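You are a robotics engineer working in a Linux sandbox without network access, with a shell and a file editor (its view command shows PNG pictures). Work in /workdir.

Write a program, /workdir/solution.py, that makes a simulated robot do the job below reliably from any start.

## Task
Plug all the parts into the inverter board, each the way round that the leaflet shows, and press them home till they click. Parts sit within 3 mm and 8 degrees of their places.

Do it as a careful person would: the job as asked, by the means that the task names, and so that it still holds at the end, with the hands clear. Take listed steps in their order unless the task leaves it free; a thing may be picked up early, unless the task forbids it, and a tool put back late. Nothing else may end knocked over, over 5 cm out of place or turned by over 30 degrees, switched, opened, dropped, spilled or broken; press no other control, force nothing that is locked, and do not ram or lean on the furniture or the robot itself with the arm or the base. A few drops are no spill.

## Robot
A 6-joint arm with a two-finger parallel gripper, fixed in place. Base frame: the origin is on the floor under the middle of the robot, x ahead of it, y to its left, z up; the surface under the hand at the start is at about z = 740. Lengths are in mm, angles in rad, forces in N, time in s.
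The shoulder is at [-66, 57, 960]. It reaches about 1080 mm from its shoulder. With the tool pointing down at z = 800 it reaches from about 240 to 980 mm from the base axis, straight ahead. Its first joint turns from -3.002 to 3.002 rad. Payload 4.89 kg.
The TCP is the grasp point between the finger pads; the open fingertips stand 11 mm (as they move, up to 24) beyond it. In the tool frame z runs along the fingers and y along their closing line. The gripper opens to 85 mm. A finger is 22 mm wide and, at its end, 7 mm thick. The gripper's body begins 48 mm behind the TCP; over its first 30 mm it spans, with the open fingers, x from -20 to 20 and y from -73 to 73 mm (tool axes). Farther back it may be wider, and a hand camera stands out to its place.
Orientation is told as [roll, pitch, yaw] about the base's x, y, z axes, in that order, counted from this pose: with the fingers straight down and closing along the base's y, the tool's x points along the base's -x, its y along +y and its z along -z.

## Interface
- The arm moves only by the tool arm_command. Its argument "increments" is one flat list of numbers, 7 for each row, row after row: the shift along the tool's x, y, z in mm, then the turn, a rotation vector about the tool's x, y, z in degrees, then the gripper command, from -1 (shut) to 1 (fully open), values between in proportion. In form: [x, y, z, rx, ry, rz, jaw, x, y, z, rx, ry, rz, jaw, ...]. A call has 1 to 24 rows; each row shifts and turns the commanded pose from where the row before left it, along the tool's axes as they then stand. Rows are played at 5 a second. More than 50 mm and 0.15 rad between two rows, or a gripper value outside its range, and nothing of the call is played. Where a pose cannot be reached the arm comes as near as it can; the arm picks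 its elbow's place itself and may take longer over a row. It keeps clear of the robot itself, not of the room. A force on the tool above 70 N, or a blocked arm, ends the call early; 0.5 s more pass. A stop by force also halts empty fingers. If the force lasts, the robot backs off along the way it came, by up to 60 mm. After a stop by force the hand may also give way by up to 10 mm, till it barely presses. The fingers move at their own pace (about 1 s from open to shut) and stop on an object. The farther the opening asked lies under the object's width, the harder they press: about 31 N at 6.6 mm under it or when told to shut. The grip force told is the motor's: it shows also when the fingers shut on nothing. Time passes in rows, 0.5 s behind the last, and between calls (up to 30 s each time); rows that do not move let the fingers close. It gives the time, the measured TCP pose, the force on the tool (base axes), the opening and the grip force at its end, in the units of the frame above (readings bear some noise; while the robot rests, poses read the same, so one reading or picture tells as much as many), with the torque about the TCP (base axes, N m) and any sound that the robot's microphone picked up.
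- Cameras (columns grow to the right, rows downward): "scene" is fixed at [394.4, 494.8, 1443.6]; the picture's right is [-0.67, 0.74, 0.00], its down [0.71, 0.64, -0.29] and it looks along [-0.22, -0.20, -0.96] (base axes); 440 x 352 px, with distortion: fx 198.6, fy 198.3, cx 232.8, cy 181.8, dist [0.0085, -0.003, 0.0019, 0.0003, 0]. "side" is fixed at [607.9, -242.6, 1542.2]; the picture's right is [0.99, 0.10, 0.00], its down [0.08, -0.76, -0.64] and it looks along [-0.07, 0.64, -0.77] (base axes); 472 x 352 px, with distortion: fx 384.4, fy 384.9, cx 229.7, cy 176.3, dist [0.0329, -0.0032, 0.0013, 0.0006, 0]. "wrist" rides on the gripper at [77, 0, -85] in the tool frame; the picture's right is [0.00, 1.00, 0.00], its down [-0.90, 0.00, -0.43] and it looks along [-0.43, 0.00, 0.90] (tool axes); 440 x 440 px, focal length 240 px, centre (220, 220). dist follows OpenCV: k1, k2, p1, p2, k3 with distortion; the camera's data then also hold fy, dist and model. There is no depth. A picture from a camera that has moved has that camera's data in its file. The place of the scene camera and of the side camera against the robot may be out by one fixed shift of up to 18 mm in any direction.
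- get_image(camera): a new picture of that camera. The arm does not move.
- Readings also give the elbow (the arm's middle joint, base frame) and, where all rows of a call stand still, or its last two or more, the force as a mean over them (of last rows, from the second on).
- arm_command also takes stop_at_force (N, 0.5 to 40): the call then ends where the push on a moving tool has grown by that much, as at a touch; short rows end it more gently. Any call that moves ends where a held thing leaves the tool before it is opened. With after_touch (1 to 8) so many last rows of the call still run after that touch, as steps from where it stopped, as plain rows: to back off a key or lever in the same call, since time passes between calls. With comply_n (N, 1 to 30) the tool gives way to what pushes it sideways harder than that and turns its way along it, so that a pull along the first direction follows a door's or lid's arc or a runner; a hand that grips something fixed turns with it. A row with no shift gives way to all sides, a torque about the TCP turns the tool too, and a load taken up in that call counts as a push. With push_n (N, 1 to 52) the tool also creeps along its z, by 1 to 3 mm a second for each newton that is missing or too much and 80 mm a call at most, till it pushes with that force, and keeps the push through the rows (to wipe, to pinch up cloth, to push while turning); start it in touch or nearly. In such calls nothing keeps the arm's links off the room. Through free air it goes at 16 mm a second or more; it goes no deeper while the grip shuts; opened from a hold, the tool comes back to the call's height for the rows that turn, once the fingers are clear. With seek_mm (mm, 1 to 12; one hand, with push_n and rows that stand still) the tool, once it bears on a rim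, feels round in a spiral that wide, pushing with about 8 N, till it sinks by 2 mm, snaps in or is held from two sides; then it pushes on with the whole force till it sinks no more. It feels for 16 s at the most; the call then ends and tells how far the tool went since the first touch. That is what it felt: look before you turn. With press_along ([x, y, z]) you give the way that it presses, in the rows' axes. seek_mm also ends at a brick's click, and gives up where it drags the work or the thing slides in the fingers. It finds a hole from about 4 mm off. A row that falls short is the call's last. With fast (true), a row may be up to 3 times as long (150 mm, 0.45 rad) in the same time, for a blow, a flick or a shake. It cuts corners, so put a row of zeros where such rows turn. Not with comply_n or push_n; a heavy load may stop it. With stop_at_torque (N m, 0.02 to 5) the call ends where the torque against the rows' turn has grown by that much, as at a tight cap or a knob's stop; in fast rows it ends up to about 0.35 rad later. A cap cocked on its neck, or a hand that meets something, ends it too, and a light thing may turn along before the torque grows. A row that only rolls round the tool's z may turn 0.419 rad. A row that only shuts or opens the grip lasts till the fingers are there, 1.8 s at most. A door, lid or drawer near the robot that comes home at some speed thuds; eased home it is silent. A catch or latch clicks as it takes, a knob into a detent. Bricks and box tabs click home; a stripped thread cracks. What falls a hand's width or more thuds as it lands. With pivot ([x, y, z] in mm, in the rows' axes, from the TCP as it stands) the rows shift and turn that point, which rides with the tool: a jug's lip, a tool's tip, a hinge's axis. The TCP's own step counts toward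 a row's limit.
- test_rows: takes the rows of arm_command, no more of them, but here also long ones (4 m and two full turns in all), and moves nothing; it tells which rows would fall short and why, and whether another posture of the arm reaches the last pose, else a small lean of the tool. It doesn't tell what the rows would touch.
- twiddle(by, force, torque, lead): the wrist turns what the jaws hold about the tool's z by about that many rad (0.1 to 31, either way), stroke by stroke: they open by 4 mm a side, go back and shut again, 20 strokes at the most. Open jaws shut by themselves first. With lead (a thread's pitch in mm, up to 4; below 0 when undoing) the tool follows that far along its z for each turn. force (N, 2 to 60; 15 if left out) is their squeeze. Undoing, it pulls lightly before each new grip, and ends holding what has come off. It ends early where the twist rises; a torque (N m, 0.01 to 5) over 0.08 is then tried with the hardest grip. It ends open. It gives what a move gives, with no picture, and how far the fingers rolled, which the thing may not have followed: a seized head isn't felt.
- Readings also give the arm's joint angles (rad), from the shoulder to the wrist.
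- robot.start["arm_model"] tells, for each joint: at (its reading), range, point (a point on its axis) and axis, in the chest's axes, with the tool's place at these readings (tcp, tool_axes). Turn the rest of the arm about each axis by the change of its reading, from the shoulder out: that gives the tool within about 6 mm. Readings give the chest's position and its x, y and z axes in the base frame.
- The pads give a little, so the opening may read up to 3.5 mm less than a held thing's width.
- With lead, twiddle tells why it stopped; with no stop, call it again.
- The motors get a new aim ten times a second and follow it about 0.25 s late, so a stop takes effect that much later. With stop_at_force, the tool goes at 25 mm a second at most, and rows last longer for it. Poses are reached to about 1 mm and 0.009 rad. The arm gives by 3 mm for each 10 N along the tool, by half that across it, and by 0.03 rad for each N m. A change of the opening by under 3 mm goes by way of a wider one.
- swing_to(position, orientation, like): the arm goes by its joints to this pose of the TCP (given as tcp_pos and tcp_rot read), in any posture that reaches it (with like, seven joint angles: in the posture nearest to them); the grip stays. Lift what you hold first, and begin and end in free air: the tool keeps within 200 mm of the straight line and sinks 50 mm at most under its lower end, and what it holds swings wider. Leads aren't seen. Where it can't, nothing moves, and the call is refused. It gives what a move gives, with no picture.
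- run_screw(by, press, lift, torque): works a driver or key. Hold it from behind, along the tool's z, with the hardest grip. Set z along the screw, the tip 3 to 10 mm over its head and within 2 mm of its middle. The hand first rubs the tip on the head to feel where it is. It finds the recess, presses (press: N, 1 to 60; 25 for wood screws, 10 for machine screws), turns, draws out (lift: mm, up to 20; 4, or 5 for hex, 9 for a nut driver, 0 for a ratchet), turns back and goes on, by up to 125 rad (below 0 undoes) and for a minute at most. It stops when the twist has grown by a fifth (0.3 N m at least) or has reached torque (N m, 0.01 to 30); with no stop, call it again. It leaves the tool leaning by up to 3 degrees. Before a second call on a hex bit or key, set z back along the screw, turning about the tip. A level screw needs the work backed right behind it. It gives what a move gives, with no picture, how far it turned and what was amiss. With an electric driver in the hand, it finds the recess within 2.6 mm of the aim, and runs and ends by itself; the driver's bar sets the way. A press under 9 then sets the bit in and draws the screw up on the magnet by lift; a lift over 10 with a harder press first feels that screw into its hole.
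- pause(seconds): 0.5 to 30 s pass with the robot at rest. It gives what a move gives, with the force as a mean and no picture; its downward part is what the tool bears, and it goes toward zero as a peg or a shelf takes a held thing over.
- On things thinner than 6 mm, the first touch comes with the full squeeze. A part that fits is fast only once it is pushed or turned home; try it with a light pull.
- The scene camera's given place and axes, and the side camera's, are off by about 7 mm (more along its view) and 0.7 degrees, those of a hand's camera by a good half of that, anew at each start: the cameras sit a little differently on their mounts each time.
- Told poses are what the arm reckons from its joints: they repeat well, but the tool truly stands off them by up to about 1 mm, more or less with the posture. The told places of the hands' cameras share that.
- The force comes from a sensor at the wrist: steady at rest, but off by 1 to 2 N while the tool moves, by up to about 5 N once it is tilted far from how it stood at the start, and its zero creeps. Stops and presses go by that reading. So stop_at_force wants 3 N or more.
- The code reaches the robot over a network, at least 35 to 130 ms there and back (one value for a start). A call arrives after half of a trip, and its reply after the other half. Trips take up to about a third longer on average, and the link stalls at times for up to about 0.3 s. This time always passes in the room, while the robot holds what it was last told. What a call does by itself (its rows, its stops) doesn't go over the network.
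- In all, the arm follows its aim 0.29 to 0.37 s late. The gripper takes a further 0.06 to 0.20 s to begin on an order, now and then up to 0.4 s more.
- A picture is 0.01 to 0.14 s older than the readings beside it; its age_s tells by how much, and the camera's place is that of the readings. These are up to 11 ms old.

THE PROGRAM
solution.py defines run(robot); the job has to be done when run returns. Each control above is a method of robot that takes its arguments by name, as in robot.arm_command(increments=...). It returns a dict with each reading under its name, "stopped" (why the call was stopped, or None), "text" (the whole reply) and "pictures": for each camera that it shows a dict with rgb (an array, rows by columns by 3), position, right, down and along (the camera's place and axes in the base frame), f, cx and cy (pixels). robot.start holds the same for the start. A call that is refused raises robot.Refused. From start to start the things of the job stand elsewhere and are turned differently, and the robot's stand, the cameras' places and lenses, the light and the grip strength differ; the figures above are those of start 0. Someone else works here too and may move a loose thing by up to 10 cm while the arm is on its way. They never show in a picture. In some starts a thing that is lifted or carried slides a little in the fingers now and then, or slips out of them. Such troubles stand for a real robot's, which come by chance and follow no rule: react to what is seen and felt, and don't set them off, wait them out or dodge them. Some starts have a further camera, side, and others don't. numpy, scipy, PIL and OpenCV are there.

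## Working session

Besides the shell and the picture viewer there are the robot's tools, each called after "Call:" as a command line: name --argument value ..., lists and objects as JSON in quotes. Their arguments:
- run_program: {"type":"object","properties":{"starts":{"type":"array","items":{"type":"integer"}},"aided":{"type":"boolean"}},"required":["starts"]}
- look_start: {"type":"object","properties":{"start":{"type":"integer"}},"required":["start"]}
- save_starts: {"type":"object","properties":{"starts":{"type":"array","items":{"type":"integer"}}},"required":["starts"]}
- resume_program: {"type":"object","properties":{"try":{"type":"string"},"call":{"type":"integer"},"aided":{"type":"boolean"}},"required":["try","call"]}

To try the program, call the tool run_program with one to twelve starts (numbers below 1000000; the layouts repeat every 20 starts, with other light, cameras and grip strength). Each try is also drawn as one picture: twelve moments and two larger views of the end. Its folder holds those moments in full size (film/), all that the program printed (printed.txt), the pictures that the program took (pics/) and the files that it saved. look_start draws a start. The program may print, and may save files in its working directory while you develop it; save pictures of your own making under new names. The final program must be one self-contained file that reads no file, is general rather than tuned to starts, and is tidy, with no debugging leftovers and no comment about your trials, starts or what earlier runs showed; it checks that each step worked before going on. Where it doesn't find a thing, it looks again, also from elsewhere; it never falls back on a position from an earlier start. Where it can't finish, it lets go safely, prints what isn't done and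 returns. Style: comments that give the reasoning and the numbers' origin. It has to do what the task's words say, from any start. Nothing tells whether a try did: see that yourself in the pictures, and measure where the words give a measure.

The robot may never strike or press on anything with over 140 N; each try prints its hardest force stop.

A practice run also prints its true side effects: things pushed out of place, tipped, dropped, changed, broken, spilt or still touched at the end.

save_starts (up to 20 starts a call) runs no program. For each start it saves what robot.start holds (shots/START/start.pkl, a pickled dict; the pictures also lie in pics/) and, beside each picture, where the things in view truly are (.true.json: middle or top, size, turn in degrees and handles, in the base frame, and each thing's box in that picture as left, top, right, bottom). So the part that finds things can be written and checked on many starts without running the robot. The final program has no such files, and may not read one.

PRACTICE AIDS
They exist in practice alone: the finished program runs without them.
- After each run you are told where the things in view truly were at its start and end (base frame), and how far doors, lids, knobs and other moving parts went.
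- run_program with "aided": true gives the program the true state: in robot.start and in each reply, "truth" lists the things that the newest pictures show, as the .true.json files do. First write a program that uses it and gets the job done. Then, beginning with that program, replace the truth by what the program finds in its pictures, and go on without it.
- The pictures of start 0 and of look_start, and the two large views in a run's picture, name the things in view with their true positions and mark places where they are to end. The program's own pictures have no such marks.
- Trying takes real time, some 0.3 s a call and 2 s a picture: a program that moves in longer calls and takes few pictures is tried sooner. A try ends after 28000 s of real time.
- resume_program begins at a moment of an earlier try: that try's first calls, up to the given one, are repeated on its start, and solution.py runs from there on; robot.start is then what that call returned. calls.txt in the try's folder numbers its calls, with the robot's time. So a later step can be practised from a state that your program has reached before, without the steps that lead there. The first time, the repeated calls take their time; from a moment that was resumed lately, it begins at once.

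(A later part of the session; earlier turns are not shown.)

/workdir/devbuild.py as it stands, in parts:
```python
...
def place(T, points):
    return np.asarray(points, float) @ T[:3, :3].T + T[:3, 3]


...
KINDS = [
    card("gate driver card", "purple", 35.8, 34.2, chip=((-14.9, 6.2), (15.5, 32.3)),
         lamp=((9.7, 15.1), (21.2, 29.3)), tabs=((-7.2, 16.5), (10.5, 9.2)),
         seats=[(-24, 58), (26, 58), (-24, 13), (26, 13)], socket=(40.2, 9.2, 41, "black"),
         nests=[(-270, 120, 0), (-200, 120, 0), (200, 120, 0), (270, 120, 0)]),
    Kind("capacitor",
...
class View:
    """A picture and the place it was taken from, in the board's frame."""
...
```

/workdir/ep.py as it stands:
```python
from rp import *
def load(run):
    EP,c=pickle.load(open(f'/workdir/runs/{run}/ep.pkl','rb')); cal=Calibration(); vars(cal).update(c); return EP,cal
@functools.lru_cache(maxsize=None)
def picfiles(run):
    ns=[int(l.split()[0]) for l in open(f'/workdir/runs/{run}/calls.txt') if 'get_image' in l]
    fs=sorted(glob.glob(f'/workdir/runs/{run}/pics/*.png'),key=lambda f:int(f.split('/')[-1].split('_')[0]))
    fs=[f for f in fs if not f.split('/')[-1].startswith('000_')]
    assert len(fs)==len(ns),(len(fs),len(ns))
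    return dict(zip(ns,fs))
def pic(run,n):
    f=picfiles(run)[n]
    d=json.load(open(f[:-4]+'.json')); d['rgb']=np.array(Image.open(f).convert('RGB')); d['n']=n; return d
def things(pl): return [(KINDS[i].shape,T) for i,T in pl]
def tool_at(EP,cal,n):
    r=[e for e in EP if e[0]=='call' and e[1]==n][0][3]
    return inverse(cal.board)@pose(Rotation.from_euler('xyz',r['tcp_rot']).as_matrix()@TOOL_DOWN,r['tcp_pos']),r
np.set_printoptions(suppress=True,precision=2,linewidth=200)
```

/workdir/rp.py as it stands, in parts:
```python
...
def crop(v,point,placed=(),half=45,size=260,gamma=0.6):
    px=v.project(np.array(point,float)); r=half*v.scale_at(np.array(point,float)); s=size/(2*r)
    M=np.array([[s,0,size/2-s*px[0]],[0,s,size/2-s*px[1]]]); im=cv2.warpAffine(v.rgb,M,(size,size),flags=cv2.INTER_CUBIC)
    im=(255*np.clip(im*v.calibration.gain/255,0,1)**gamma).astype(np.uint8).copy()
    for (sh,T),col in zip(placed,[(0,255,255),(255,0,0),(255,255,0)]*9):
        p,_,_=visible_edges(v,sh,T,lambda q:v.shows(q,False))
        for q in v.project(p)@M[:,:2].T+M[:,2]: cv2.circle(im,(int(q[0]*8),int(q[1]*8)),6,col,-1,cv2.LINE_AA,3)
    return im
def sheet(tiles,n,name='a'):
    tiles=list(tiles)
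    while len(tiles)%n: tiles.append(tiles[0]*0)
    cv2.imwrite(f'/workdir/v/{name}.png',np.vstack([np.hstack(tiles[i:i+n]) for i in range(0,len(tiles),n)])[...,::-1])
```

```bash
cd /workdir && export OMP_NUM_THREADS=1 && python3 - <<'E'
from ep import *
run='022_start23'
EP,cal=load(run)
fits=[e for e in EP if e[0]=='fit' and e[4] and KINDS[e[2]].name=='fuse' and len(e[3][0])==3 and abs(place(e[5]['pose'],KINDS[e[2]].shape.middle)[2]-35)<3]
print([e[1] for e in fits])
tiles=[]
for e in (fits[0],fits[2]):
    k=KINDS[e[2]]; P=e[5]['pose']; print(P[:3,3],P[:3,2])
    tiles+=[crop(View(pic(run,m),o,cal),place(P,k.shape.middle),[(k.shape,P)],70,440) for m,o in e[3][0]]
sheet(tiles,3)
pickle.dump((cal,[(e[1],e[3][1],e[5]['pose']) for e in fits]),open('stuck.pkl','wb'))
E
```

```text
[461, 482, 503, 524, 544, 564, 585, 604, 624, 643, 663, 683, 702, 721, 856, 875, 895, 914, 933, 952, 971, 979, 999, 1019, 1038, 1058, 1077, 1098, 1118, 1137, 1157, 1177, 1203, 1222, 1242, 1264, 1285, 1305, 1327, 1347, 1366, 1385, 1404, 1426, 1445, 1465, 1485, 1504, 1523, 1542]
[-67.95 -38.88  34.75] [ 0.99 -0.13  0.05]
[-69.78 -44.58  34.8 ] [ 0.99 -0.14  0.04]
```

View /workdir/v/a.png

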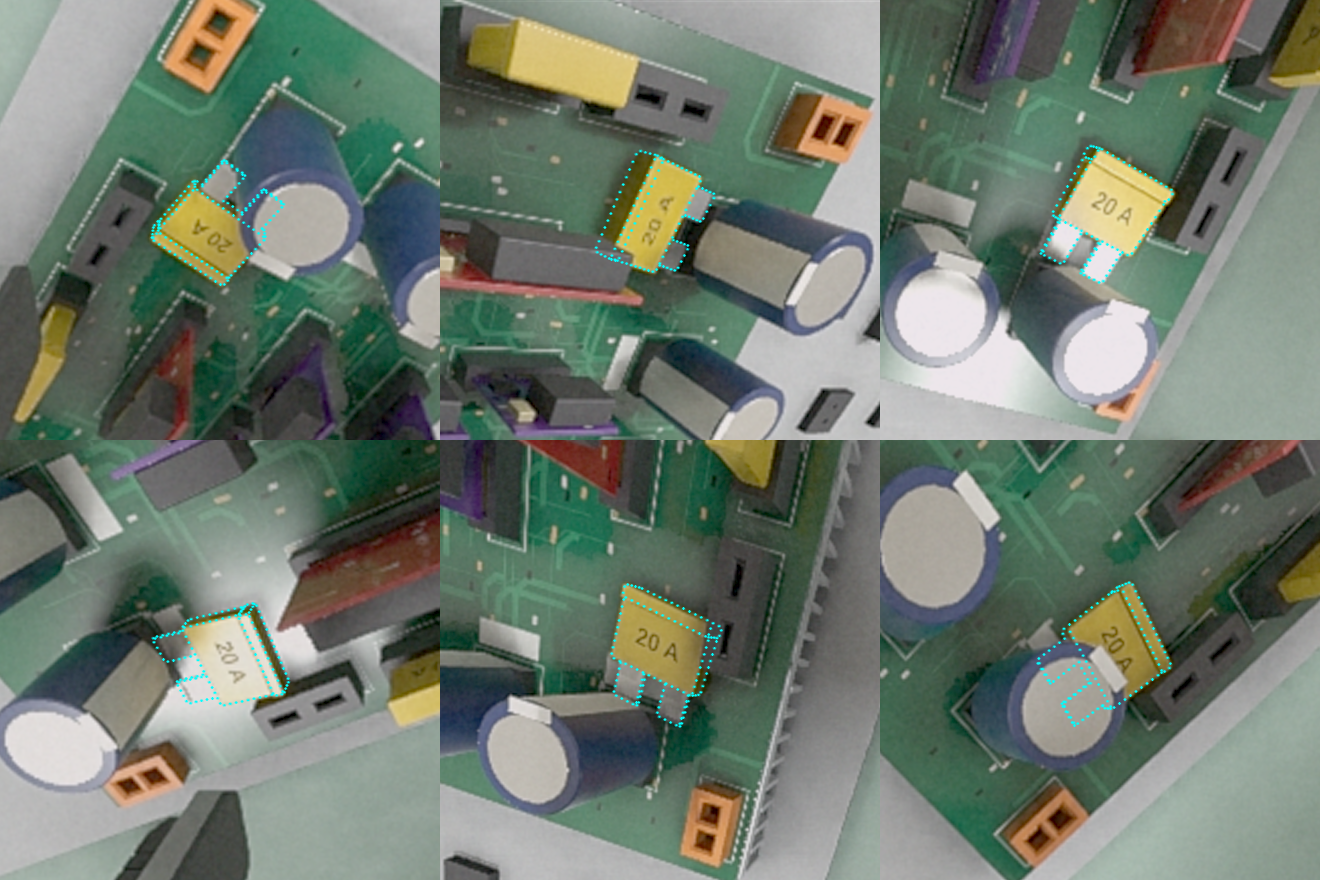

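```bash
cd /workdir; wc -l src/*; cat src/j_grasps.py
```

```text
    44 src/a2_paints.py
    94 src/a_geometry.py
   213 src/b_shapes.py
    60 src/c_kinematics.py
   241 src/d_things.py
   265 src/e_pictures.py
   140 src/f_board.py
   278 src/g_parts.py
   118 src/h_arm.py
   162 src/i_room.py
   294 src/j_grasps.py
   614 src/k_job.py
  2523 total

# ======================================================================================
# Choosing how to hold a part, and where to take it
#
# A hold is the tool's pose in the part's frame. The same hold has to suit the place where the
# part is and the place where it goes: a part that lies on its side is taken with the hand
# leaning one way and plugged in with it leaning the other. Costs are in arbitrary units.
# ======================================================================================

SLACKS = (6.0, 4.0, 2.5)  # how far each open pad may stand off the part, the widest first
LEAST_GAP = 1.2  # about what the arm and the pictures together may be out by
MOST_LEAN = 63.0  # beyond this the wrist comes too near the table
EASY, DETOUR = 4.0, 3.0  # the costs of an easy move, and of setting a part down and taking it again


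class Way:
    """A bearing of the hand on a part: its axes, its opening, the TCP's places and their costs."""

    def __init__(self, axes, width, places, costs):
        self.axes, self.width, self.places, self.costs = axes, width, places, costs


def way_to_hold(kind, axes, closing, xs, ys, zs, grip_cost, frame=pose()):
    """Rates each place of the pads on the gripped faces by the patch that they would bear on."""
    low, high = np.transpose([xs, ys, zs])
    middle, width = (low + high) / 2, (high - low) @ closing
    spreads = [np.linspace(-size / 2, size / 2, math.ceil(size / 1.2) + 1)
               for size in (high - low) * (1 - closing)]
    face = np.array(list(itertools.product(*spreads))) @ axes
    body = (place(inverse(frame), kind.shape.skin(1.2)[0][:, :3]) - middle) @ axes
    proud = body[np.abs(body[:, 1]) > width / 2 + 0.6]

    def inset(points, x, tip):
        return np.min([PAD_WIDTH / 2 - np.abs(points[:, 0] - x), tip - points[:, 2],
                       points[:, 2] - tip + PAD_LENGTH], axis=0)

    places, costs = [], []
    for x, depth in itertools.product(range(-12, 13, 3), (3, 4.2, 5.4, 6.6, 8, 10, 12, 14.5, 17, 20, 23)):
        tip = face[:, 2].min() + depth
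        insets = inset(face, x, tip)
        # The pads must not meet a wider stretch of the part, nor the part reach the links.
        if insets.max() < 2.4 or (inset(proud, x, tip) > -LEAST_GAP).any() or tip - body[:, 2].min() > 42:
            continue
        patch = face[insets > 1]
        spread = np.sqrt(patch.var(0).sum()) + 0.3
        # A push from a patch that is not over the pins would turn the part between the pads.
        lever = np.linalg.norm(place(frame, middle + axes @ patch.mean(0))[:2] * (1 - closing[:2]))
        places.append(place(frame, middle + axes @ (x, 0, tip - fingertip(width))))
        costs.append(grip_cost + 5 / insets.max() + (5 + lever) / spread + depth / 30)
    return Way(frame[:3, :3] @ axes, width, np.array(places), np.array(costs))


@functools.lru_cache(maxsize=None)
def ways_to_hold(kind):
    ways = []
    for grip, degrees in itertools.product(kind.grips, range(0, 360, 15)):
        closing = grip[0]
        z = turn(closing, degrees) @ np.roll(closing, 1)
        way = way_to_hold(kind, np.array([np.cross(closing, z), closing, z]).T, *grip)
        if len(way.places):
            for spin in [turn(Z, roll) for roll in range(0, 360, 15 if kind.round else 360)]:
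                ways += [Way(spin @ way.axes * flip, way.width, way.places @ spin.T, way.costs)
                         for flip in ((1, 1, 1), (-1, -1, 1))]
    return ways


def stand_off(kind, T, tool, width):
    """The tool's pose from which open fingers slide down along their pads onto a part at T."""
    up = unit(Z - tool[2, 1] * tool[:3, 1])
    lowest = place(tool, hand_balls(round(width))[:2 * len(FINGER), :3])[:, 2].min()
    return shifted(tool, up * (place(T, kind.shape.corners)[:, 2].max() + 12 - lowest) / up[2])


def gap_cost(gaps):
    return np.where(gaps >= LEAST_GAP, 6 / np.clip(gaps, LEAST_GAP, SLACKS[0]), np.inf)


class Stop:
    """A pose at which a part rests or is to rest, and how well the hand gets at it there.

    use: "start", "seat", "nest" or "floor". toll: the cost of the rest of the way to a seat.
    """

    def __init__(self, room, kind, T, use, toll=0.0):
        self.room, self.kind, self.pose, self.use, self.toll = room, kind, T, use, toll
        self.own = Blocks([(kind.shape, T)])
        self.bearing_cost = functools.cache(self.bearing_cost)
        self.finger_room = functools.cache(self.finger_room)

    def bearing_cost(self, way):
        """What the hand's bearing costs.

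        Against it count a lean, a camera that sees the pins' holes from a flat angle, a joint with
        no room left for lining up, and each earlier failure with much the same bearing.
        """
        tool = self.pose @ pose(way.axes, way.places[0])
        lean = np.degrees(np.arccos(np.clip(-tool[2, 2], -1, 1)))
        joints = self.room.joints(tool) if lean < MOST_LEAN else None
        if joints is None:
            return np.inf
        flatness = 1 - unit(tool[:3, :3] @ MOUNT[:3, 3])[2]
        cramped = max(1 - play_left(joints) / 0.15, 0)
        return ((lean / 50) ** 2 + flatness * (1.5 if self.use in ("seat", "nest") else 0.3) +
                3 * cramped + 2 * self.room.mishaps_at(tool))

    def finger_room(self, way):
        """For each of a way's places: the least gap round the fingers, at the slack that suits best."""
        axes, places = self.pose[:3, :3] @ way.axes, place(self.pose, way.places)

        def gaps(blocks, slack, far=SLACKS[0]):
            fingers = hand_balls(round(way.width + 2 * slack))[:2 * len(FINGER)]
            points = (places[:, None] + fingers[:, :3] @ axes.T).reshape(-1, 3)
            radii = np.tile(fingers[:, 3], len(places))
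            return blocks.gaps(points, radii, far).reshape(len(places), -1).min(1)

        shut = np.where(gaps(GROUND, 0, LEAST_GAP) < LEAST_GAP, 0, SLACKS[0])
        if shut.any():
            shut = np.minimum(shut, gaps(self.room.things, 0))
        room, slacks = np.zeros(len(places)), np.full(len(places), SLACKS[0])
        for slack in SLACKS:
            if (np.minimum(shut, slack) > np.maximum(room, LEAST_GAP)).any():
                opened = np.min([shut, gaps(self.room.things, slack), gaps(self.own, slack, slack)], axis=0)
                opened[gaps(GROUND, slack, LEAST_GAP) < LEAST_GAP] = 0
                slacks[opened > room], room = slack, np.maximum(room, opened)
        return room, slacks

    def clearance(self, hold, width, slack):
        """The least gap round the whole robot, as it comes and goes with a hold."""
        tool = self.pose @ hold
        away = stand_off(self.kind, self.pose, tool, width)
        gaps = []
        for opening, end in ((width + 2 * slack, away), (width, shifted(tool, 50 * Z))):
            things, ground = self.room.gaps([tool, *rows_between(tool, end, 8)], opening)
            gaps.append(things if ground > LEAST_GAP - 0.1 else ground)
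        # Higher up it has to keep the berth of a route, as from the walls.
        return min(*gaps, self.room.gaps([self.room.raised(away, 125, width)], width)[0] - BERTH)

    def hidden_share(self, hold):
        points = place(self.pose, self.kind.shape.middle + 8 * ball_of_directions(8))
        return self.room.hidden_share(points, (self.pose @ hold @ MOUNT)[:3, 3])


class Move:
    """Taking a part to a goal with a hold; slacks are those for taking it and for letting it go."""

    def __init__(self, cost=np.inf, goal=None, hold=None, width=0.0, slacks=(0, 0)):
        self.cost, self.goal, self.hold, self.width, self.slacks = cost, goal, hold, width, slacks


def best_move(start, goals, limit=np.inf):
    """The cheapest move from a stop to one of the goals; it has no goal if none is under the limit."""
    best = Move(limit)
    ways = [way for way in ways_to_hold(start.kind) if start.bearing_cost(way) < best.cost]
    # The closer checks take time, so they go to the likeliest first and end when none can win.
    options = [(start.bearing_cost(way) + goal.bearing_cost(way) + goal.toll, way, goal)
               for way in ways for goal in goals]
    for bearings, way, goal in sorted(options, key=lambda option: option[0] + option[1].costs.min()):
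        if bearings + way.costs.min() + 2 * gap_cost(SLACKS[0]) >= best.cost:
            break
        budget = best.cost - bearings - gap_cost(SLACKS[0])
        if any((way.costs + gap_cost(stop.finger_room(way)[0])).min() >= budget for stop in (start, goal)):
            continue
        gaps, slacks = np.transpose([stop.finger_room(way) for stop in (start, goal)], (1, 2, 0))
        costs = bearings + way.costs + gap_cost(gaps).sum(1)
        for i in np.argsort(costs)[:5]:
            if costs[i] >= best.cost:
                break
            hold = pose(way.axes, way.places[i])
            clear = [stop.clearance(hold, way.width, slack) for stop, slack in zip((start, goal), slacks[i])]
            cost = (bearings + way.costs[i] + gap_cost(np.minimum(gaps[i], clear)).sum() +
                    goal.hidden_share(hold))
            if cost < best.cost:
                best = Move(cost, goal, hold, way.width, slacks[i])
    return best


def free_spots(room, near):
    """Places on the mat with room all round, where the arm reaches well with any lean."""
    spots = np.array([(x, y, 0.0) for x in range(-350, 351, 20) for y in range(-75, 200, 20)])
    free = room.things.gaps(spots + 8 * Z, 0, 75)
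    # Half-way out, the hand can lean toward the base as well as away from it.
    reach = np.linalg.norm((place(room.board, spots) - SHOULDER)[:, :2], axis=1)
    merits = free - 0.15 * np.abs(reach - 560) - 0.02 * np.linalg.norm(spots - near, axis=1)
    return spots[[i for i in np.argsort(-merits) if free[i] > 40]]


def lying_poses(kind, spot):
    """The part on its broad sides, which it won't fall off, in each of twelve headings."""
    heights = [np.ptp(kind.shape.corners @ R[2]) for R in kind.lying]
    return [resting(kind.shape, turn(Z, yaw) @ R, spot) for R, height in zip(kind.lying, heights)
            if height < min(heights) + 4 for yaw in range(0, 360, 30)]


def plan_move(room, kind, T, seats, nests):
    """The first move on the cheapest way to a seat: straight, by a nest, or by laying it down anew."""
    start = Stop(room, kind, T, "start")
    goals = [Stop(room, kind, seat, "seat") for seat in seats]
    best = best_move(start, goals, 40)
    floor = [T for spot in free_spots(room, T[:3, 3])[:1] for T in lying_poses(kind, spot)]
    # What a way by a nest, or by the floor, costs at the least; under that it is not looked for.
    for use, poses, least in (("nest", nests, 12 + DETOUR), ("floor", floor, 13 + DETOUR)):
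        stations = []
        for rest in poses:
            if best.cost <= least:
                break
            station = Stop(room, kind, rest, use)
            first = best_move(start, [station], best.cost - DETOUR - EASY)
            # A nest that can't be reached at once may yet be reached from the floor.
            before = first.cost if first.goal else 2 * EASY + DETOUR if use == "nest" else np.inf
            onward = best_move(Stop(room, kind, rest, "start"), goals, best.cost - before - DETOUR)
            if onward.goal:
                station.toll = DETOUR + onward.cost
                stations.append(station)
                if first.goal:
                    best = first
                    best.cost += station.toll
        goals = goals + stations
    return best


def turned_poses(kind, T, spot):
    """The part at a spot, with the same side up as at T, in each of twelve headings."""
    return [resting(kind.shape, turn(Z, yaw) @ T[:3, :3], spot) for yaw in range(0, 360, 30)]


def plan_removal(room, kind, T, nests, away_from):
    """The cheapest move that gets a part out of the way: into a nest, or to a free spot."""
    spots = [spot for spot in free_spots(room, T[:3, 3]) if np.linalg.norm(spot - away_from) > 130]
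    goals = [Stop(room, kind, nest, "nest") for nest in nests
             if np.linalg.norm(nest[:3, 3] - away_from) > 110]
    goals += [Stop(room, kind, rest, "floor", 2) for spot in spots[:1]
              for rest in lying_poses(kind, spot) + turned_poses(kind, T, spot)]
    return best_move(Stop(room, kind, T, "start"), goals)


def elbow_room(room, kind, point):
    """How much of the space round a part that lies at a point is free, from 0 to 1."""
    ring = np.array([level(degrees) for degrees in range(0, 360, 20)])
    foot = np.r_[point[:2], floor_under(point)]
    points = np.vstack([foot + ring * (kind.shape.radius + out) + up * Z
                        for out, up in ((0, 7), (12, 7), (20, 25))])
    return np.maximum(room.things.gaps(points, 0, 6), 0).mean() / 6


def plan_nudge(room, kind, T, rng):
    """A push with the shut fingers that slides a part to where it has more room round it.

    Gives the tool's poses at the start and at the end of the push, or None.
    """
    own, fingers = Blocks([(kind.shape, T)]), hand_balls(0)[:2 * len(FINGER)]
    skin, middle = place(T, kind.shape.skin(3.5)[0][:, :3]), place(T, kind.shape.middle)
    steps = np.arange(0, 130, 2.0)

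    def swept(blocks, points, radii, along):
        """The least gap of some balls at each step along a direction."""
        moved = (points + steps[:, None, None] * along).reshape(-1, 3)
        return blocks.gaps(moved, np.resize(radii, len(moved)), 4).reshape(len(steps), -1).min(1)

    def run(clear):
        """How far it stays clear, in mm; negative if it never is."""
        return 2 * (np.argmin(np.r_[clear, False]) - 1)

    options = []
    for degrees in range(0, 360, 15):
        along = level(degrees)
        gaps = swept(room.things, skin + 2 * Z, 0, along)
        slide = min(run(gaps > min(gaps[0], 0) - 1) + 6, 70)
        for _ in range(40):
            lean, aside, share = rng.choice([0, 15, 30]), rng.uniform(-8, 8), rng.random() ** 2
            tilt = turn(level(rng.uniform(0, 360)), lean)
            axes = tilt @ turn(Z, degrees + 90 * rng.integers(2)) @ TOOL_DOWN
            tip = middle - (kind.shape.radius + 25) * along + aside * level(degrees + 90)
            tool = pose(axes, tip - fingertip(0) * axes[:, 2])
            # The fingers' lowest corner goes between the part's foot and its top.
            height = np.interp(share, (0, 1), (skin[:, 2].min() + 2, skin[:, 2].max() - 3))
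            tool[2, 3] += height - place(tool, fingers[:, :3])[:, 2].min()
            balls_there = place(tool, fingers[:, :3]), fingers[:, 3]
            to_own = swept(own, *balls_there, along)
            behind = run(to_own > 2)
            if behind < 0 or to_own.min() > -2:
                continue
            gaps = np.minimum(*(swept(blocks, *balls_there, along) for blocks in (room.things, GROUND)))
            length = min(run(gaps[behind // 2:] > LEAST_GAP) - 4, slide)
            if length >= 6:
                merit = (elbow_room(room, kind, middle + length * along) + length / 400 -
                         0.05 * (share + lean / 30 + abs(aside) / 8))
                options.append((merit, shifted(tool, behind * along), (length + 4) * along))
    for _, tool, shift in sorted(options, key=lambda option: -option[0] + 0.2 * room.mishaps_at(option[1])):
        for start in both_ways([tool]):
            end, above = shifted(start, shift), shifted(start, 60 * Z)
            rows = [*rows_between(above, start, 8), *rows_between(start, end, 8)]
            if min(*room.gaps(rows, 0), swept(own, place(start, fingers[:, :3]), fingers[:, 3], Z).min()) > 1:
                return start, end
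    return None
```

```bash
cd /workdir; cat src/k_job.py
```

```text
# ======================================================================================
# The job
# ======================================================================================

SQUEEZE = 8.0  # asking for this much under a part's width gives the full grip
TOUCH = 5.0  # N; well over the sensor's error in motion
PUSH, HARD_PUSH = 19.0, 30.0  # N; the parts click at 10 to 14 N, more when they go in askew
CLICK_TRAVEL = 3.0  # from where a socket's catch begins to bear till the part is home
EMPTY = 5.0  # fingers that shut farther than this hold no part
LIGHT_PULL = 7.0  # N; a part that has not clicked comes out with less
HOVER = 45.0  # pins this far over a socket or a nest are over all that stands round it
# Coloured parts first: once they are accounted for, they can't be taken for the dark ones.
SEARCH_ORDER = sorted(KINDS, key=lambda kind: (kind.paint == "black", kind.paint == "navy"))
SURVEY_POINTS = np.array([(-340, 20, 10.0), (0, 150, 10), (340, 20, 10)])
LOOKOUTS = np.array([(x, y, 10.0) for x in (-380, 0, 380) for y in (-170, 110)])


class Part:
    def __init__(self, kind, T):
        self.kind, self.pose, self.home, self.pressed, self.troubles = kind, T, False, False, 0

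    @property
    def middle(self):
        return place(self.pose, self.kind.shape.middle)


class Job:
    def __init__(self, robot):
        self.robot, self.calibration = robot, Calibration()
        self.arm, self.rng = Arm(robot, self.calibration), np.random.default_rng(0)
        self.parts = []
        self.held, self.grip = None, None  # the part in the hand, and its pose in the tool's frame
        self.last_seen = []  # where parts were that have gone
        self.refuted = []  # parts that close views did not bear out
        self.mishaps = []  # tool poses at which a step has failed

    # ---- What is where ----

    def placed(self, *without):
        return [(part.kind.shape, part.pose) for part in self.parts if part not in (*without, self.held)]

    def room(self, *without):
        return Room(self.calibration, self.placed(*without), self.mishaps)

    def loose(self, kind=None):
        return [part for part in self.parts if not part.home and kind in (None, part.kind)]

    def missing(self, kind):
        return len(kind.seats) - sum(part.kind is kind for part in self.parts)

    def any_missing(self):
        return any(map(self.missing, KINDS))

    def forget(self, part):
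        self.parts.remove(part)
        self.last_seen.append(part.middle)

    def refute(self, part):
        self.forget(part)
        self.refuted.append(part)

    def vacant(self, poses, part, *without):
        """Those poses into which a part can be lowered without meeting another."""
        others = Blocks([(TABLE_SHAPE, pose()), *self.placed(part, *without)])
        skin = part.kind.shape.skin(3.5)[0][:, :3]
        return [T for T in poses
                if min(others.gaps(place(T, skin) + height * Z, 0, 3).min() for height in (8, 25, HOVER)) > 2]

    def seats_for(self, part, *without):
        return both_ways(self.vacant(part.kind.seats, part, *without), part.kind.reversible)

    def nests_for(self, part):
        return both_ways(self.vacant(part.kind.nests, part), not part.kind.keyed)

    # ---- Getting about, and looking ----

    def load(self):
        return place(self.grip, self.held.kind.shape.corners) if self.held else None

    def opening(self):
        return self.arm.width if self.held else self.arm.opening

    def go(self, goal):
        route = self.room().route(self.arm.aim, goal, self.opening(), self.load())
        if route is None:
            raise Trouble("there is no clear way")
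        self.arm.travel(route)

    def look(self, point, distances, merit, *at):
        """Goes to a good viewpoint for a point, or for the part there, and takes a view."""
        unknown = [(ON_BOARD, pose())] * self.any_missing()
        room = Room(self.calibration, self.placed() + unknown)
        for farther, hidden in ((1, 0.3), (1.3, 0.3), (1, 0.6), (1.7, 0.3), (1.3, 1), (2, 1)):
            poses = self.room(*at).viewpoints(self.arm.tool, point, np.multiply(distances, farther), merit,
                                              self.rng, hidden)
            for T in itertools.islice(poses, 25):
                route = room.route(self.arm.aim, T, FULL_OPENING)
                if route:
                    self.arm.travel(route)
                    return self.arm.view()
        raise Trouble("there is nowhere to look from")

    def look_round(self, point, distances, count):
        views = []
        for _ in range(count):
            views.append(self.look(point, distances,
                                   lambda _, toward: novelty(toward, point, views) + 3 * toward[:, 2]))
        return views

    def survey(self):
        return [view for point in SURVEY_POINTS for view in self.look_round(point, (320, 380), 2)]

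    def find_board(self):
        """Finds the board from afar; where that fails, again with the hand raised and turned."""
        arm, pictures = self.arm, self.robot.start["pictures"]
        first = arm.measured
        for degrees in (0, 70, -70, 140):
            self.calibration.board = pose()
            T = pose(turn(Z, degrees) @ first[:3, :3], first[:3, 3] + 80 * Z)
            if degrees and joints_for(T) is not None:
                arm.move(shifted(arm.aim, (T[2, 3] - arm.aim[2, 3]) * Z))
                arm.move(T)
                pictures = {camera: arm.picture(camera) for camera in pictures}
            # The square that is searched takes in all that the arm reaches.
            board, match = board_roughly(pictures.values(), (200, 0), 1300, 10, range(0, 360, 5))
            self.calibration.board = board
            # The board matches by 0.7 to 0.85.
            views = self.calibrate_on_board() if match > 0.5 else []
            log('rough', match)
            if views:
                return views
        raise Trouble("the board was not found")

    def calibrate_on_board(self):
        """Looks from above, then from all round. Gives the views, or none if the board does not fit them."""
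        calibration, middle = self.calibration, np.array([0, 0, 45.0])
        views = [self.look(middle + 40 * Y, (400, 440),
                           lambda axes, toward: 8 * toward[:, 2] + np.abs(axes[:, 0, 1]))]
        headings = heading(calibration.board[:3, 0]) + np.arange(-7, 8)
        calibration.board, _ = board_roughly([views[0].picture], calibration.board[:2, 3], 560, 4, headings)
        views[0].settle()
        # About 0.7 of the edges are met where the board is, and 0.25 by chance.
        if calibrate(views, calibration, [20, 6, 3, 0]) < 0.35:
            return []

        def unlike(axes, toward):
            """Turned far from the views before, and tilted by about 30 degrees."""
            turned = np.min([angles_to(axes, view.tool[:3, :3]) for view in views], axis=0)
            return turned / 70 - 1.5 * np.abs(axes[:, 2, 2] + 0.85) + toward[:, 2]

        for _ in range(5):
            views.append(self.look(middle, (210, 270), unlike))
        met = calibrate(views, calibration, [10, 5, 2, 0, 0, 0])
        log('board', met, calibration.board[:3, 3], twist_between(pose(), calibration.mount_error) * np.repeat([1, 57.3], 3))
        return views if met > 0.45 else []

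    def take_stock(self, views):
        """Drops the loose parts that the views show to have gone, and adds those that are missing."""
        def sight(point, known, within=np.inf):
            nearest = sorted((view for view in views if view.shows(point[None])[0] and
                              np.linalg.norm(view.eye - point) < within),
                             key=lambda view: np.linalg.norm(view.eye - point))
            return Sight(nearest[:4], known, point, self.rng)

        def near(point, parts):
            return any(np.linalg.norm(point - part.middle) < 18 for part in parts)

        for part in self.loose():
            if sight(part.middle, self.placed(part), 420).denies(part.kind.shape, part.pose):
                log('  gone', part.kind.name, part.middle)
                self.forget(part)
        for kind in SEARCH_ORDER:
            if not self.missing(kind):
                continue
            known = self.placed()
            # Against the dark nests and the board a part's colour hardly stands out.
            points = [place(T, kind.shape.middle) for T in kind.nests + kind.seats]
            points += likely_places(kind, views, known, self.missing(kind) + 3)
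            fits = [Fit(kind, sight(point, known)) for point in points if not near(point, self.parts)]
            for fit in sorted(fits, key=lambda fit: -fit.strength):
                part = Part(kind, fit.pose)
                doubtful = near(part.middle, [other for other in self.refuted if other.kind is kind])
                convincing = fit.strength > (1.5 if doubtful else 1)
                if self.missing(kind) and convincing and not near(part.middle, self.parts):
                    self.parts.append(part)
                    log('  found', kind.name, part.middle, part.pose[2, :3], np.array([fit.strength, fit.fitting, fit.gain, fit.edges_met]))

    def search(self):
        """Looks for the missing parts: first where they were, then all over the table."""
        here = self.arm.tool[:3, 3]
        lookouts = sorted(LOOKOUTS, key=lambda point: -np.linalg.norm(point - here))
        while self.any_missing() and lookouts:
            self.take_stock(self.look_round((self.last_seen or lookouts).pop(), (250, 330), 3))
        self.last_seen = []

    def inspect(self, part):
        """Takes close views of a part till its pose, and which way round it is, are sure."""
        kind, views, fit, misses = part.kind, [], None, 0

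        def merit(_, toward):
            decisive = telling(kind, fit.pose, fit.rival, toward) if fit else 0
            return novelty(toward, part.middle, views) + 2 * decisive

        for _ in range(9):
            views.append(self.look(part.middle, (160, 200), merit, part))
            known = self.placed(part)
            if views[1:] and Sight(views[-1:], known, part.middle, self.rng).denies(kind.shape, part.pose):
                log('  denied')
                views = views[-1:]  # it has been moved since the views before
            fit = Fit(kind, Sight(views, known, part.middle, self.rng), [part.pose])
            log('  fit', len(views), place(fit.pose, kind.shape.middle), fit.pose[2, :3], 'dbt,lead,str', np.array([fit.doubt, fit.lead, fit.strength]))
            if fit.strength < 1.0:
                misses += 1
            elif len(views) > 1:
                part.pose = fit.pose
                if len(views) >= 3 and fit.doubt < 0.35 and fit.lead > 80:
                    break
            if misses == 2:
                self.refute(part)
                raise Trouble(f"the {kind.name} is not where it was")
        self.check_neighbours(part, views)

    def check_neighbours(self, part, views):
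        for other in self.loose():
            if other is not part and np.linalg.norm(other.middle - part.middle) < 130:
                sight = Sight(views, self.placed(other), other.middle, self.rng)
                fit = Fit(other.kind, sight, [other.pose])
                if fit.strength > 1.2 and fit.doubt < 0.6:
                    other.pose = fit.pose
                elif sight.denies(other.kind.shape, other.pose):
                    self.forget(other)
                    raise Trouble(f"the {other.kind.name} beside it is not where it was")

    # ---- Handling ----

    def reach_down(self, tool):
        """Lowers the fingers beside a part. A stop at speed may be a mere jolt, so it tries again slowly."""
        arm = self.arm
        for speed in (25, 8):
            arm.feel_toward(tool, TOUCH, speed)
            log('  at part', arm.stopped, twist_between(tool, arm.tool)[:3])
            if apart(arm.tool, tool)[0] < 2.5:
                return
        if apart(arm.tool, tool)[0] > 3.5:
            raise Trouble("the fingers met something on the way down")

    def pick_up(self, part, move):
        arm, kind = self.arm, part.kind
        opening = move.width + 2 * move.slacks[0]
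        arm.set_opening(opening)
        self.go(stand_off(kind, part.pose, part.pose @ move.hold, move.width))
        # A last look shows that it is still there, and where as this posture of the arm sees it.
        view = arm.view()
        sight = Sight([view], self.placed(part), part.middle, self.rng)
        belief = part.pose, np.diag(np.repeat([0.8, np.radians(1)], 3) ** -2)
        T, _, edges_met = sight.sharpen(kind.shape, part.pose, belief)
        seen, fitting, gain = sight.support(kind.shape, T)
        log('  last look', twist_between(part.pose, T, kind.shape.middle) * np.repeat([1, 57.3], 3), np.array([edges_met, fitting, gain]))
        if seen > 150 and fitting + gain + edges_met < 0.8:
            raise Trouble(f"the {kind.name} has moved")
        tool = T @ move.hold
        arm.move(arm.aim_for(stand_off(kind, T, tool, move.width), view.tool))
        self.reach_down(arm.aim_for(tool, arm.tool))
        grip = inverse(arm.tool) @ T
        arm.set_opening(max(move.width - SQUEEZE, 0))
        width = arm.width
        log('  width', arm.width, move.width, arm.force)
        if not -4 < width - move.width < 3:
            arm.set_opening(opening)
            raise Trouble(f"the fingers shut at {width:.0f} mm, not on the {kind.name}")
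        # The pads have centred and squared the part. Told to shut, they grip it hardest.
        planned = inverse(move.hold)
        off = twist_between(planned, grip, kind.shape.middle)[:3] * (1, 0, 1)
        self.held, self.grip = part, shifted(planned, off)
        arm.set_opening(0)
        arm.move(shifted(arm.aim, (kind.pin_length + 10) * Z), 6)

    def check_grip(self, any_roll=False):
        """Takes a view, and finds in it how the part sits in the hand."""
        part, view = self.held, self.arm.view()
        T = held_pose(part.kind, view, self.placed(), view.tool @ self.grip, self.rng, any_roll)
        if T is None or self.arm.width < EMPTY:
            raise Trouble(f"the {part.kind.name} is not in the hand as it was")
        self.grip, part.pose = inverse(view.tool) @ T, T
        return view

    def slack_at(self, goal):
        """The best slack for letting go at a goal with the present grip, and the gap that it leaves."""
        gaps = [min(slack, goal.clearance(inverse(self.grip), self.arm.width, slack)) for slack in SLACKS]
        return SLACKS[np.argmax(gaps)], max(gaps)

    def line_up(self, goal):
        """Brings the pins to just over their holes. Gives the part's pose when it is fully in."""
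        arm, part, target = self.arm, self.held, goal.pose
        over = (part.kind.pin_length + 3) * Z
        for _ in range(4):
            if self.slack_at(goal)[1] < 0.3:
                raise Trouble(f"the {part.kind.name} has slid, and the fingers no longer fit beside it")
< truncated lines 300-310 >
...      return target
        raise Trouble(f"the {part.kind.name} could not be lined up")

    def height_over(self, target):
        return (self.arm.tool @ self.grip)[2, 3] - target[2, 3]

    def feel_in(self, force):
        """Feels round for the holes, and pushes on into them."""
        arm = self.arm
        arm.play([arm.aim], push_n=force, seek_mm=4, press_along=(-arm.aim[2, :3]).tolist())
        log('  seek', arm.why[:90], arm.clicked, (arm.tool @ self.grip)[:3, 3], arm.force)
        arm.play([arm.tool])

    def push_till_click(self):
        """Pushes step by step: under a long hard push the part would be driven up between the pads."""
        arm = self.arm
        before = arm.tool @ self.grip
        # The arm gives by 0.3 to 0.6 mm for each newton, so these come to 30 N or more.
        for step in (7, 4, 4, 4):
            arm.feel_toward(shifted(arm.aim, -step * Z), HARD_PUSH, 10)
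            log('  pushed', arm.clicked, -self.height_over(before), arm.force)
            if arm.clicked or arm.force[2] > HARD_PUSH or self.height_over(before) < -CLICK_TRAVEL - 2:
                break
        arm.play([arm.tool])
        if not arm.clicked:
            # Then the part has stayed where it was, and the fingers have slid down it.
            self.grip = inverse(arm.tool) @ shifted(arm.tool @ self.grip, -self.height_over(before) * Z)

    def push_in(self, target, clicks):
        """Puts the pins into their holes; in a socket it pushes on to the click. True if it went home."""
        arm, entered = self.arm, self.held.kind.pin_length - 2.5
        arm.clicked = False
        log('  before touch', twist_between(target, arm.tool @ self.grip) * np.repeat([1, 57.3], 3))
        # So far that it touches also if the part sits higher in the hand than it seems to.
        arm.feel_toward(shifted(arm.aim, -(self.height_over(target) + 9) * Z), TOUCH + 1, 10)
        log('  touch', arm.stopped, arm.clicked, twist_between(target, arm.tool @ self.grip) * np.repeat([1, 57.3], 3), arm.force)
        if not clicks:
            if self.height_over(target) > entered:
                self.feel_in(TOUCH + 4)
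            return self.height_over(target) < entered
        if not arm.clicked and self.height_over(target) > entered:
            self.feel_in(PUSH)
        if not arm.clicked and self.height_over(target) < entered:
            self.push_till_click()
        return arm.clicked

    def put_in(self, goal):
        """Puts the held part into a seat or a nest."""
        arm, part = self.arm, self.held
        pins = part.kind.pin_length
        hover = shifted(goal.pose, (pins + HOVER) * Z)
        self.go(hover @ inverse(self.grip))
        # A round part that lay on its stripe shows only now how it is turned.
        if part.kind.round and part.pose[2, 0] < 0.3 and part.pose[2, 2] < 0.7:
            self.check_grip(any_roll=True)
            self.go(hover @ inverse(self.grip))
        self.check_grip()
        for attempt in range(3):
            target = self.line_up(goal)
            if self.push_in(target, goal.use == "seat"):
                part.home = goal.use == "seat"
                break
            # With its pins in but no click, it is let go and then pressed with the fingertips.
            self.check_grip()
            log('  not in', twist_between(target, part.pose) * np.repeat([1, 57.3], 3))
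            if attempt and stands_in(part.pose, [target], pins - 2, 4) is not None:
                break
            out = (pins + 6 + target[2, 3] - part.pose[2, 3]) * Z
            if arm.feel_toward(shifted(arm.aim, out), LIGHT_PULL, 8):
                log('  holds')
                break
            self.check_grip()
        else:
            raise Trouble(f"the {part.kind.name} would not go in")
        self.let_go(goal)

    def lay_down(self, goal):
        arm = self.arm
        self.go(shifted(goal.pose, (HOVER + 10) * Z) @ inverse(self.grip))
        self.check_grip()
        if arm.feel_toward(shifted(goal.pose, 12 * Z) @ inverse(self.grip), TOUCH, 25):
            arm.move(shifted(arm.aim, 10 * Z))
            raise Trouble("something lies where the part was to be laid")
        arm.feel_toward(shifted(arm.aim, -18 * Z), TOUCH - 1, 8)
        log('  laid', twist_between(goal.pose, arm.tool @ self.grip)[:3])
        self.let_go(goal)

    def let_go(self, goal):
        arm, part, width = self.arm, self.held, self.arm.width
        arm.set_opening(width + 2 * self.slack_at(goal)[0])
        self.held, part.pose = None, goal.pose
        arm.move(stand_off(part.kind, part.pose, arm.aim, width), 8)
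        self.withdraw()

    def withdraw(self):
        """Takes the empty hand straight up over everything, and opens it."""
        self.arm.move(self.room().raised(self.arm.aim, 110, self.arm.opening), 25)
        self.arm.set_opening(FULL_OPENING)

    def press_home(self, part, seat):
        """Presses with the shut fingertips on a part that stands in its socket."""
        arm, kind = self.arm, part.kind
        room, top = self.room(part), place(seat, kind.height * Z)
        # The fingers shut along the board, so that both tips bear on a card's upper edge.
        tools = [pose(turn(Z, yaw) @ TOOL_DOWN, top + fingertip(0) * Z) for yaw in (90, -90, 0, 180)]
        tool = max(tools, key=lambda T: min(*room.gaps([T], 0), 5))
        arm.set_opening(0)
        self.go(shifted(tool, (kind.pin_length + 10) * Z))
        arm.clicked = False
        arm.feel_toward(shifted(tool, -(3 + 0.4 * HARD_PUSH) * Z), HARD_PUSH, 8)
        log('  pressed', arm.clicked, twist_between(tool, arm.tool)[:3])
        if not arm.clicked and arm.tool[2, 3] - tool[2, 3] > CLICK_TRAVEL:
            raise Trouble(f"the {kind.name} could not be pressed home")
        part.pose, part.home, part.pressed = seat, True, True
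        self.withdraw()

    def set_aside(self):
        """Puts the held part down with the grip that it has: in a nest, lying, or else as it is."""
        part, room = self.held, self.room()
        spot = free_spots(room, part.middle + self.rng.normal(0, 300, 3))[0]
        for use, poses in (("nest", self.nests_for(part)), ("floor", lying_poses(part.kind, spot)),
                           ("floor", turned_poses(part.kind, part.pose, spot))):
            goals = [Stop(room, part.kind, T, use) for T in poses]
            goals = [goal for goal in goals if self.slack_at(goal)[1] > 0.5]
            if goals:
                goal = max(goals, key=lambda goal: -(goal.pose @ inverse(self.grip))[2, 2])
                try:
                    return self.put_in(goal) if use == "nest" else self.lay_down(goal)
                except Trouble as trouble:
                    if not self.still_held():
                        raise trouble
        raise Trouble(f"there is nowhere to put the {part.kind.name}")

    def set_down_here(self):
        """The last resort: lowers the held part onto whatever is under it, and lets go."""
        arm, part = self.arm, self.held
        try:
            arm.feel_toward(shifted(arm.aim, -(place(arm.tool, self.load())[:, 2].min() + 20) * Z), TOUCH, 25)
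        finally:
            self.held, part.pose = None, arm.tool @ self.grip
            self.forget(part)
            arm.set_opening(arm.width + 2 * SLACKS[1])

    def still_held(self):
        """Lets the fingers shut as far as they can. If they are empty, the part is lost."""
        if self.held:
            self.arm.play([self.arm.aim] * 3)
            if self.arm.width < EMPTY:
                self.held.pose = self.arm.tool @ self.grip
                self.held.pose[2, 3] = floor_under(self.held.middle)
                self.forget(self.held)
                self.held = None
        return self.held is not None

    def recover(self):
        """Ends with the hand empty, open and over everything."""
        for put_down in (self.set_aside, self.set_aside, self.set_aside, self.set_down_here):
            try:
                if self.still_held():
                    put_down()
                return self.withdraw()
            except Trouble as trouble:
                print(f"While clearing up: {trouble}.")

    # ---- The steps ----

    def carry(self, part, move):
        log('  plan', move.goal.use, move.goal.pose[:3, 3], round(move.cost, 1), move.width, move.slacks, 'lean', np.degrees(np.arccos([-(T @ move.hold)[2, 2] - 1e-9 for T in (part.pose, move.goal.pose)])).round())
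        start = part.pose
        try:
            self.pick_up(part, move)
            if move.goal.use == "floor":
                self.lay_down(move.goal)
            else:
                self.put_in(move.goal)
        except Trouble:
            self.mishaps += [T @ move.hold for T in (start, move.goal.pose)[:1 + bool(self.held)]]
            raise

    def nudge(self, part):
        """Slides a part that can't be gripped to a freer place. It is then looked for anew."""
        arm = self.arm
        push = plan_nudge(self.room(part), part.kind, part.pose, self.rng)
        if push is None:
            raise Trouble(f"the fingers can't get at the {part.kind.name}")
        start, end = push
        log('  nudge', start[:3, 3], (end - start)[:3, 3], start[:3, 2])
        self.mishaps.append(start)
        arm.set_opening(0)
        self.go(self.room().raised(start, place(part.pose, part.kind.shape.corners)[:, 2].max() + 12, 0))
        self.reach_down(start)
        arm.feel_toward(end, 2 * TOUCH, 25)
        log('  nudged', arm.stopped, (arm.tool - start)[:3, 3])
        part.pose = shifted(part.pose, (arm.tool - start)[:3, 3] * (1, 1, 0))
        self.forget(part)
        arm.move(shifted(arm.aim, 3 * unit((start - end)[:3, 3])))
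        self.withdraw()

    def plan(self, part, *without):
        return plan_move(self.room(part, *without), part.kind, part.pose, self.seats_for(part, *without),
                         self.nests_for(part))

    def make_room(self, part):
        """Moves away a loose part that keeps the hand from this one or its seat; or else this one."""
        places = np.array([part.middle, *[seat[:3, 3] for seat in part.kind.seats]])
        near = [other for other in self.loose()
                if other is not part and np.linalg.norm(places - other.middle, axis=1).min() < 110]
        culprit = part
        if near and self.plan(part, *near).goal:
            near.sort(key=lambda other: np.linalg.norm(places - other.middle, axis=1).min())
            culprit = next((other for other in near if self.plan(part, other).goal), near[0])
            self.inspect(culprit)
        nests = self.nests_for(culprit)
        move = plan_removal(self.room(culprit), culprit.kind, culprit.pose, nests, part.middle)
        return self.carry(culprit, move) if move.goal else self.nudge(culprit)

    def advance(self, kind):
        """Takes one part of a kind a step toward its seat."""
        if self.any_missing():
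            self.search()
        if not self.loose(kind):
            raise Trouble(f"a {kind.name} is missing")
        # One that lies on the board is in the way; one on its side needs the most room to go in.
        part = min(self.loose(kind),
                   key=lambda part: (part.troubles, floor_under(part.middle) < PCB_TOP, part.pose[2, 2] > 0.7,
                                     np.linalg.norm(part.middle - self.arm.tool[:3, 3])))
        try:
            self.inspect(part)
            # One that stands in its socket is pressed, unless it leans much: then it is taken out
            # and put in anew. Where the one fails, the other gets its turn.
            most_lean = (9, 14, 0)[part.troubles % 3]
            seat = stands_in(part.pose, self.seats_for(part), kind.pin_length - 1, most_lean)
            if seat is not None:
                return self.press_home(part, seat)
            move = self.plan(part)
            return self.carry(part, move) if move.goal else self.make_room(part)
        except Trouble:
            part.troubles += 1
            if part.troubles >= 6 and part in self.parts and part is not self.held:
                self.refute(part)  # it may not be what it seemed
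            raise

    def left(self, kind):
        return len(kind.seats) - sum(part.home for part in self.parts if part.kind is kind)

    def attempt(self, kind, step, *args):
        """Runs a step. Where it fails, it clears up, so that another try can follow."""
        try:
            step(*args)
            return True
        except Trouble as trouble:
            print(f"{kind.name}: {trouble}; looking again.")
            self.recover()
            return False

    def plug_in(self, kind):
        failures = 0
        for _ in range(10 + 4 * len(kind.seats)):
            if not self.left(kind):
                return
            log(kind.name, round(self.arm.time))
            if failures and failures % 3 == 0:
                # Things may no longer be where they are thought to be.
                self.attempt(kind, lambda: self.take_stock(self.survey()))
            failures = 0 if self.attempt(kind, self.advance, kind) else failures + 1

    def all_home(self):
        """Looks over the board. A part that has gone is to be found again; one that leans is pressed."""
        views, leaning = self.look_round(np.array([0, 0, 50.0]), (220, 260), 3), []
        for part in [part for part in self.parts if part.home]:
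            sight = Sight(views, self.placed(part), part.middle, self.rng)
            shape, top = part.kind.shape, part.kind.height * Z
            seen = sight.sharpen(shape, sight.climb(shape, np.array([part.pose] * 12), NEAR_SEARCH)[0])[0]
            log('  final', part.kind.name, np.array(sight.support(shape, part.pose)), place(seen, top) - place(part.pose, top))
            if sight.denies(shape, part.pose):
                self.forget(part)
            # From here the top of a part that is home seldom shows more than 2 mm out of place.
            elif np.linalg.norm(place(seen, top) - place(part.pose, top)) > 2.4 and not part.pressed:
                leaning.append(part)
        for part in leaning:
            part.home, part.troubles = False, 1
            self.attempt(part.kind, self.press_home, part, part.pose)
        return not leaning and not any(map(self.left, KINDS))

    def work(self):
        views = self.find_board() + self.survey()
        balance_colours(views, self.calibration)
        self.take_stock(views)
        for _ in range(3):
            for kind in KINDS:
                self.plug_in(kind)
            if self.all_home():
                break

    def run(self):
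        try:
            self.work()
        except Trouble as trouble:
            print(f"Giving up: {trouble}.")
        undone = [f"{self.left(kind)} x {kind.name}" for kind in KINDS if self.left(kind)]
        print("Not plugged in: " + ", ".join(undone) if undone else "All parts are plugged in.")


def run(robot):
    Job(robot).run()
```

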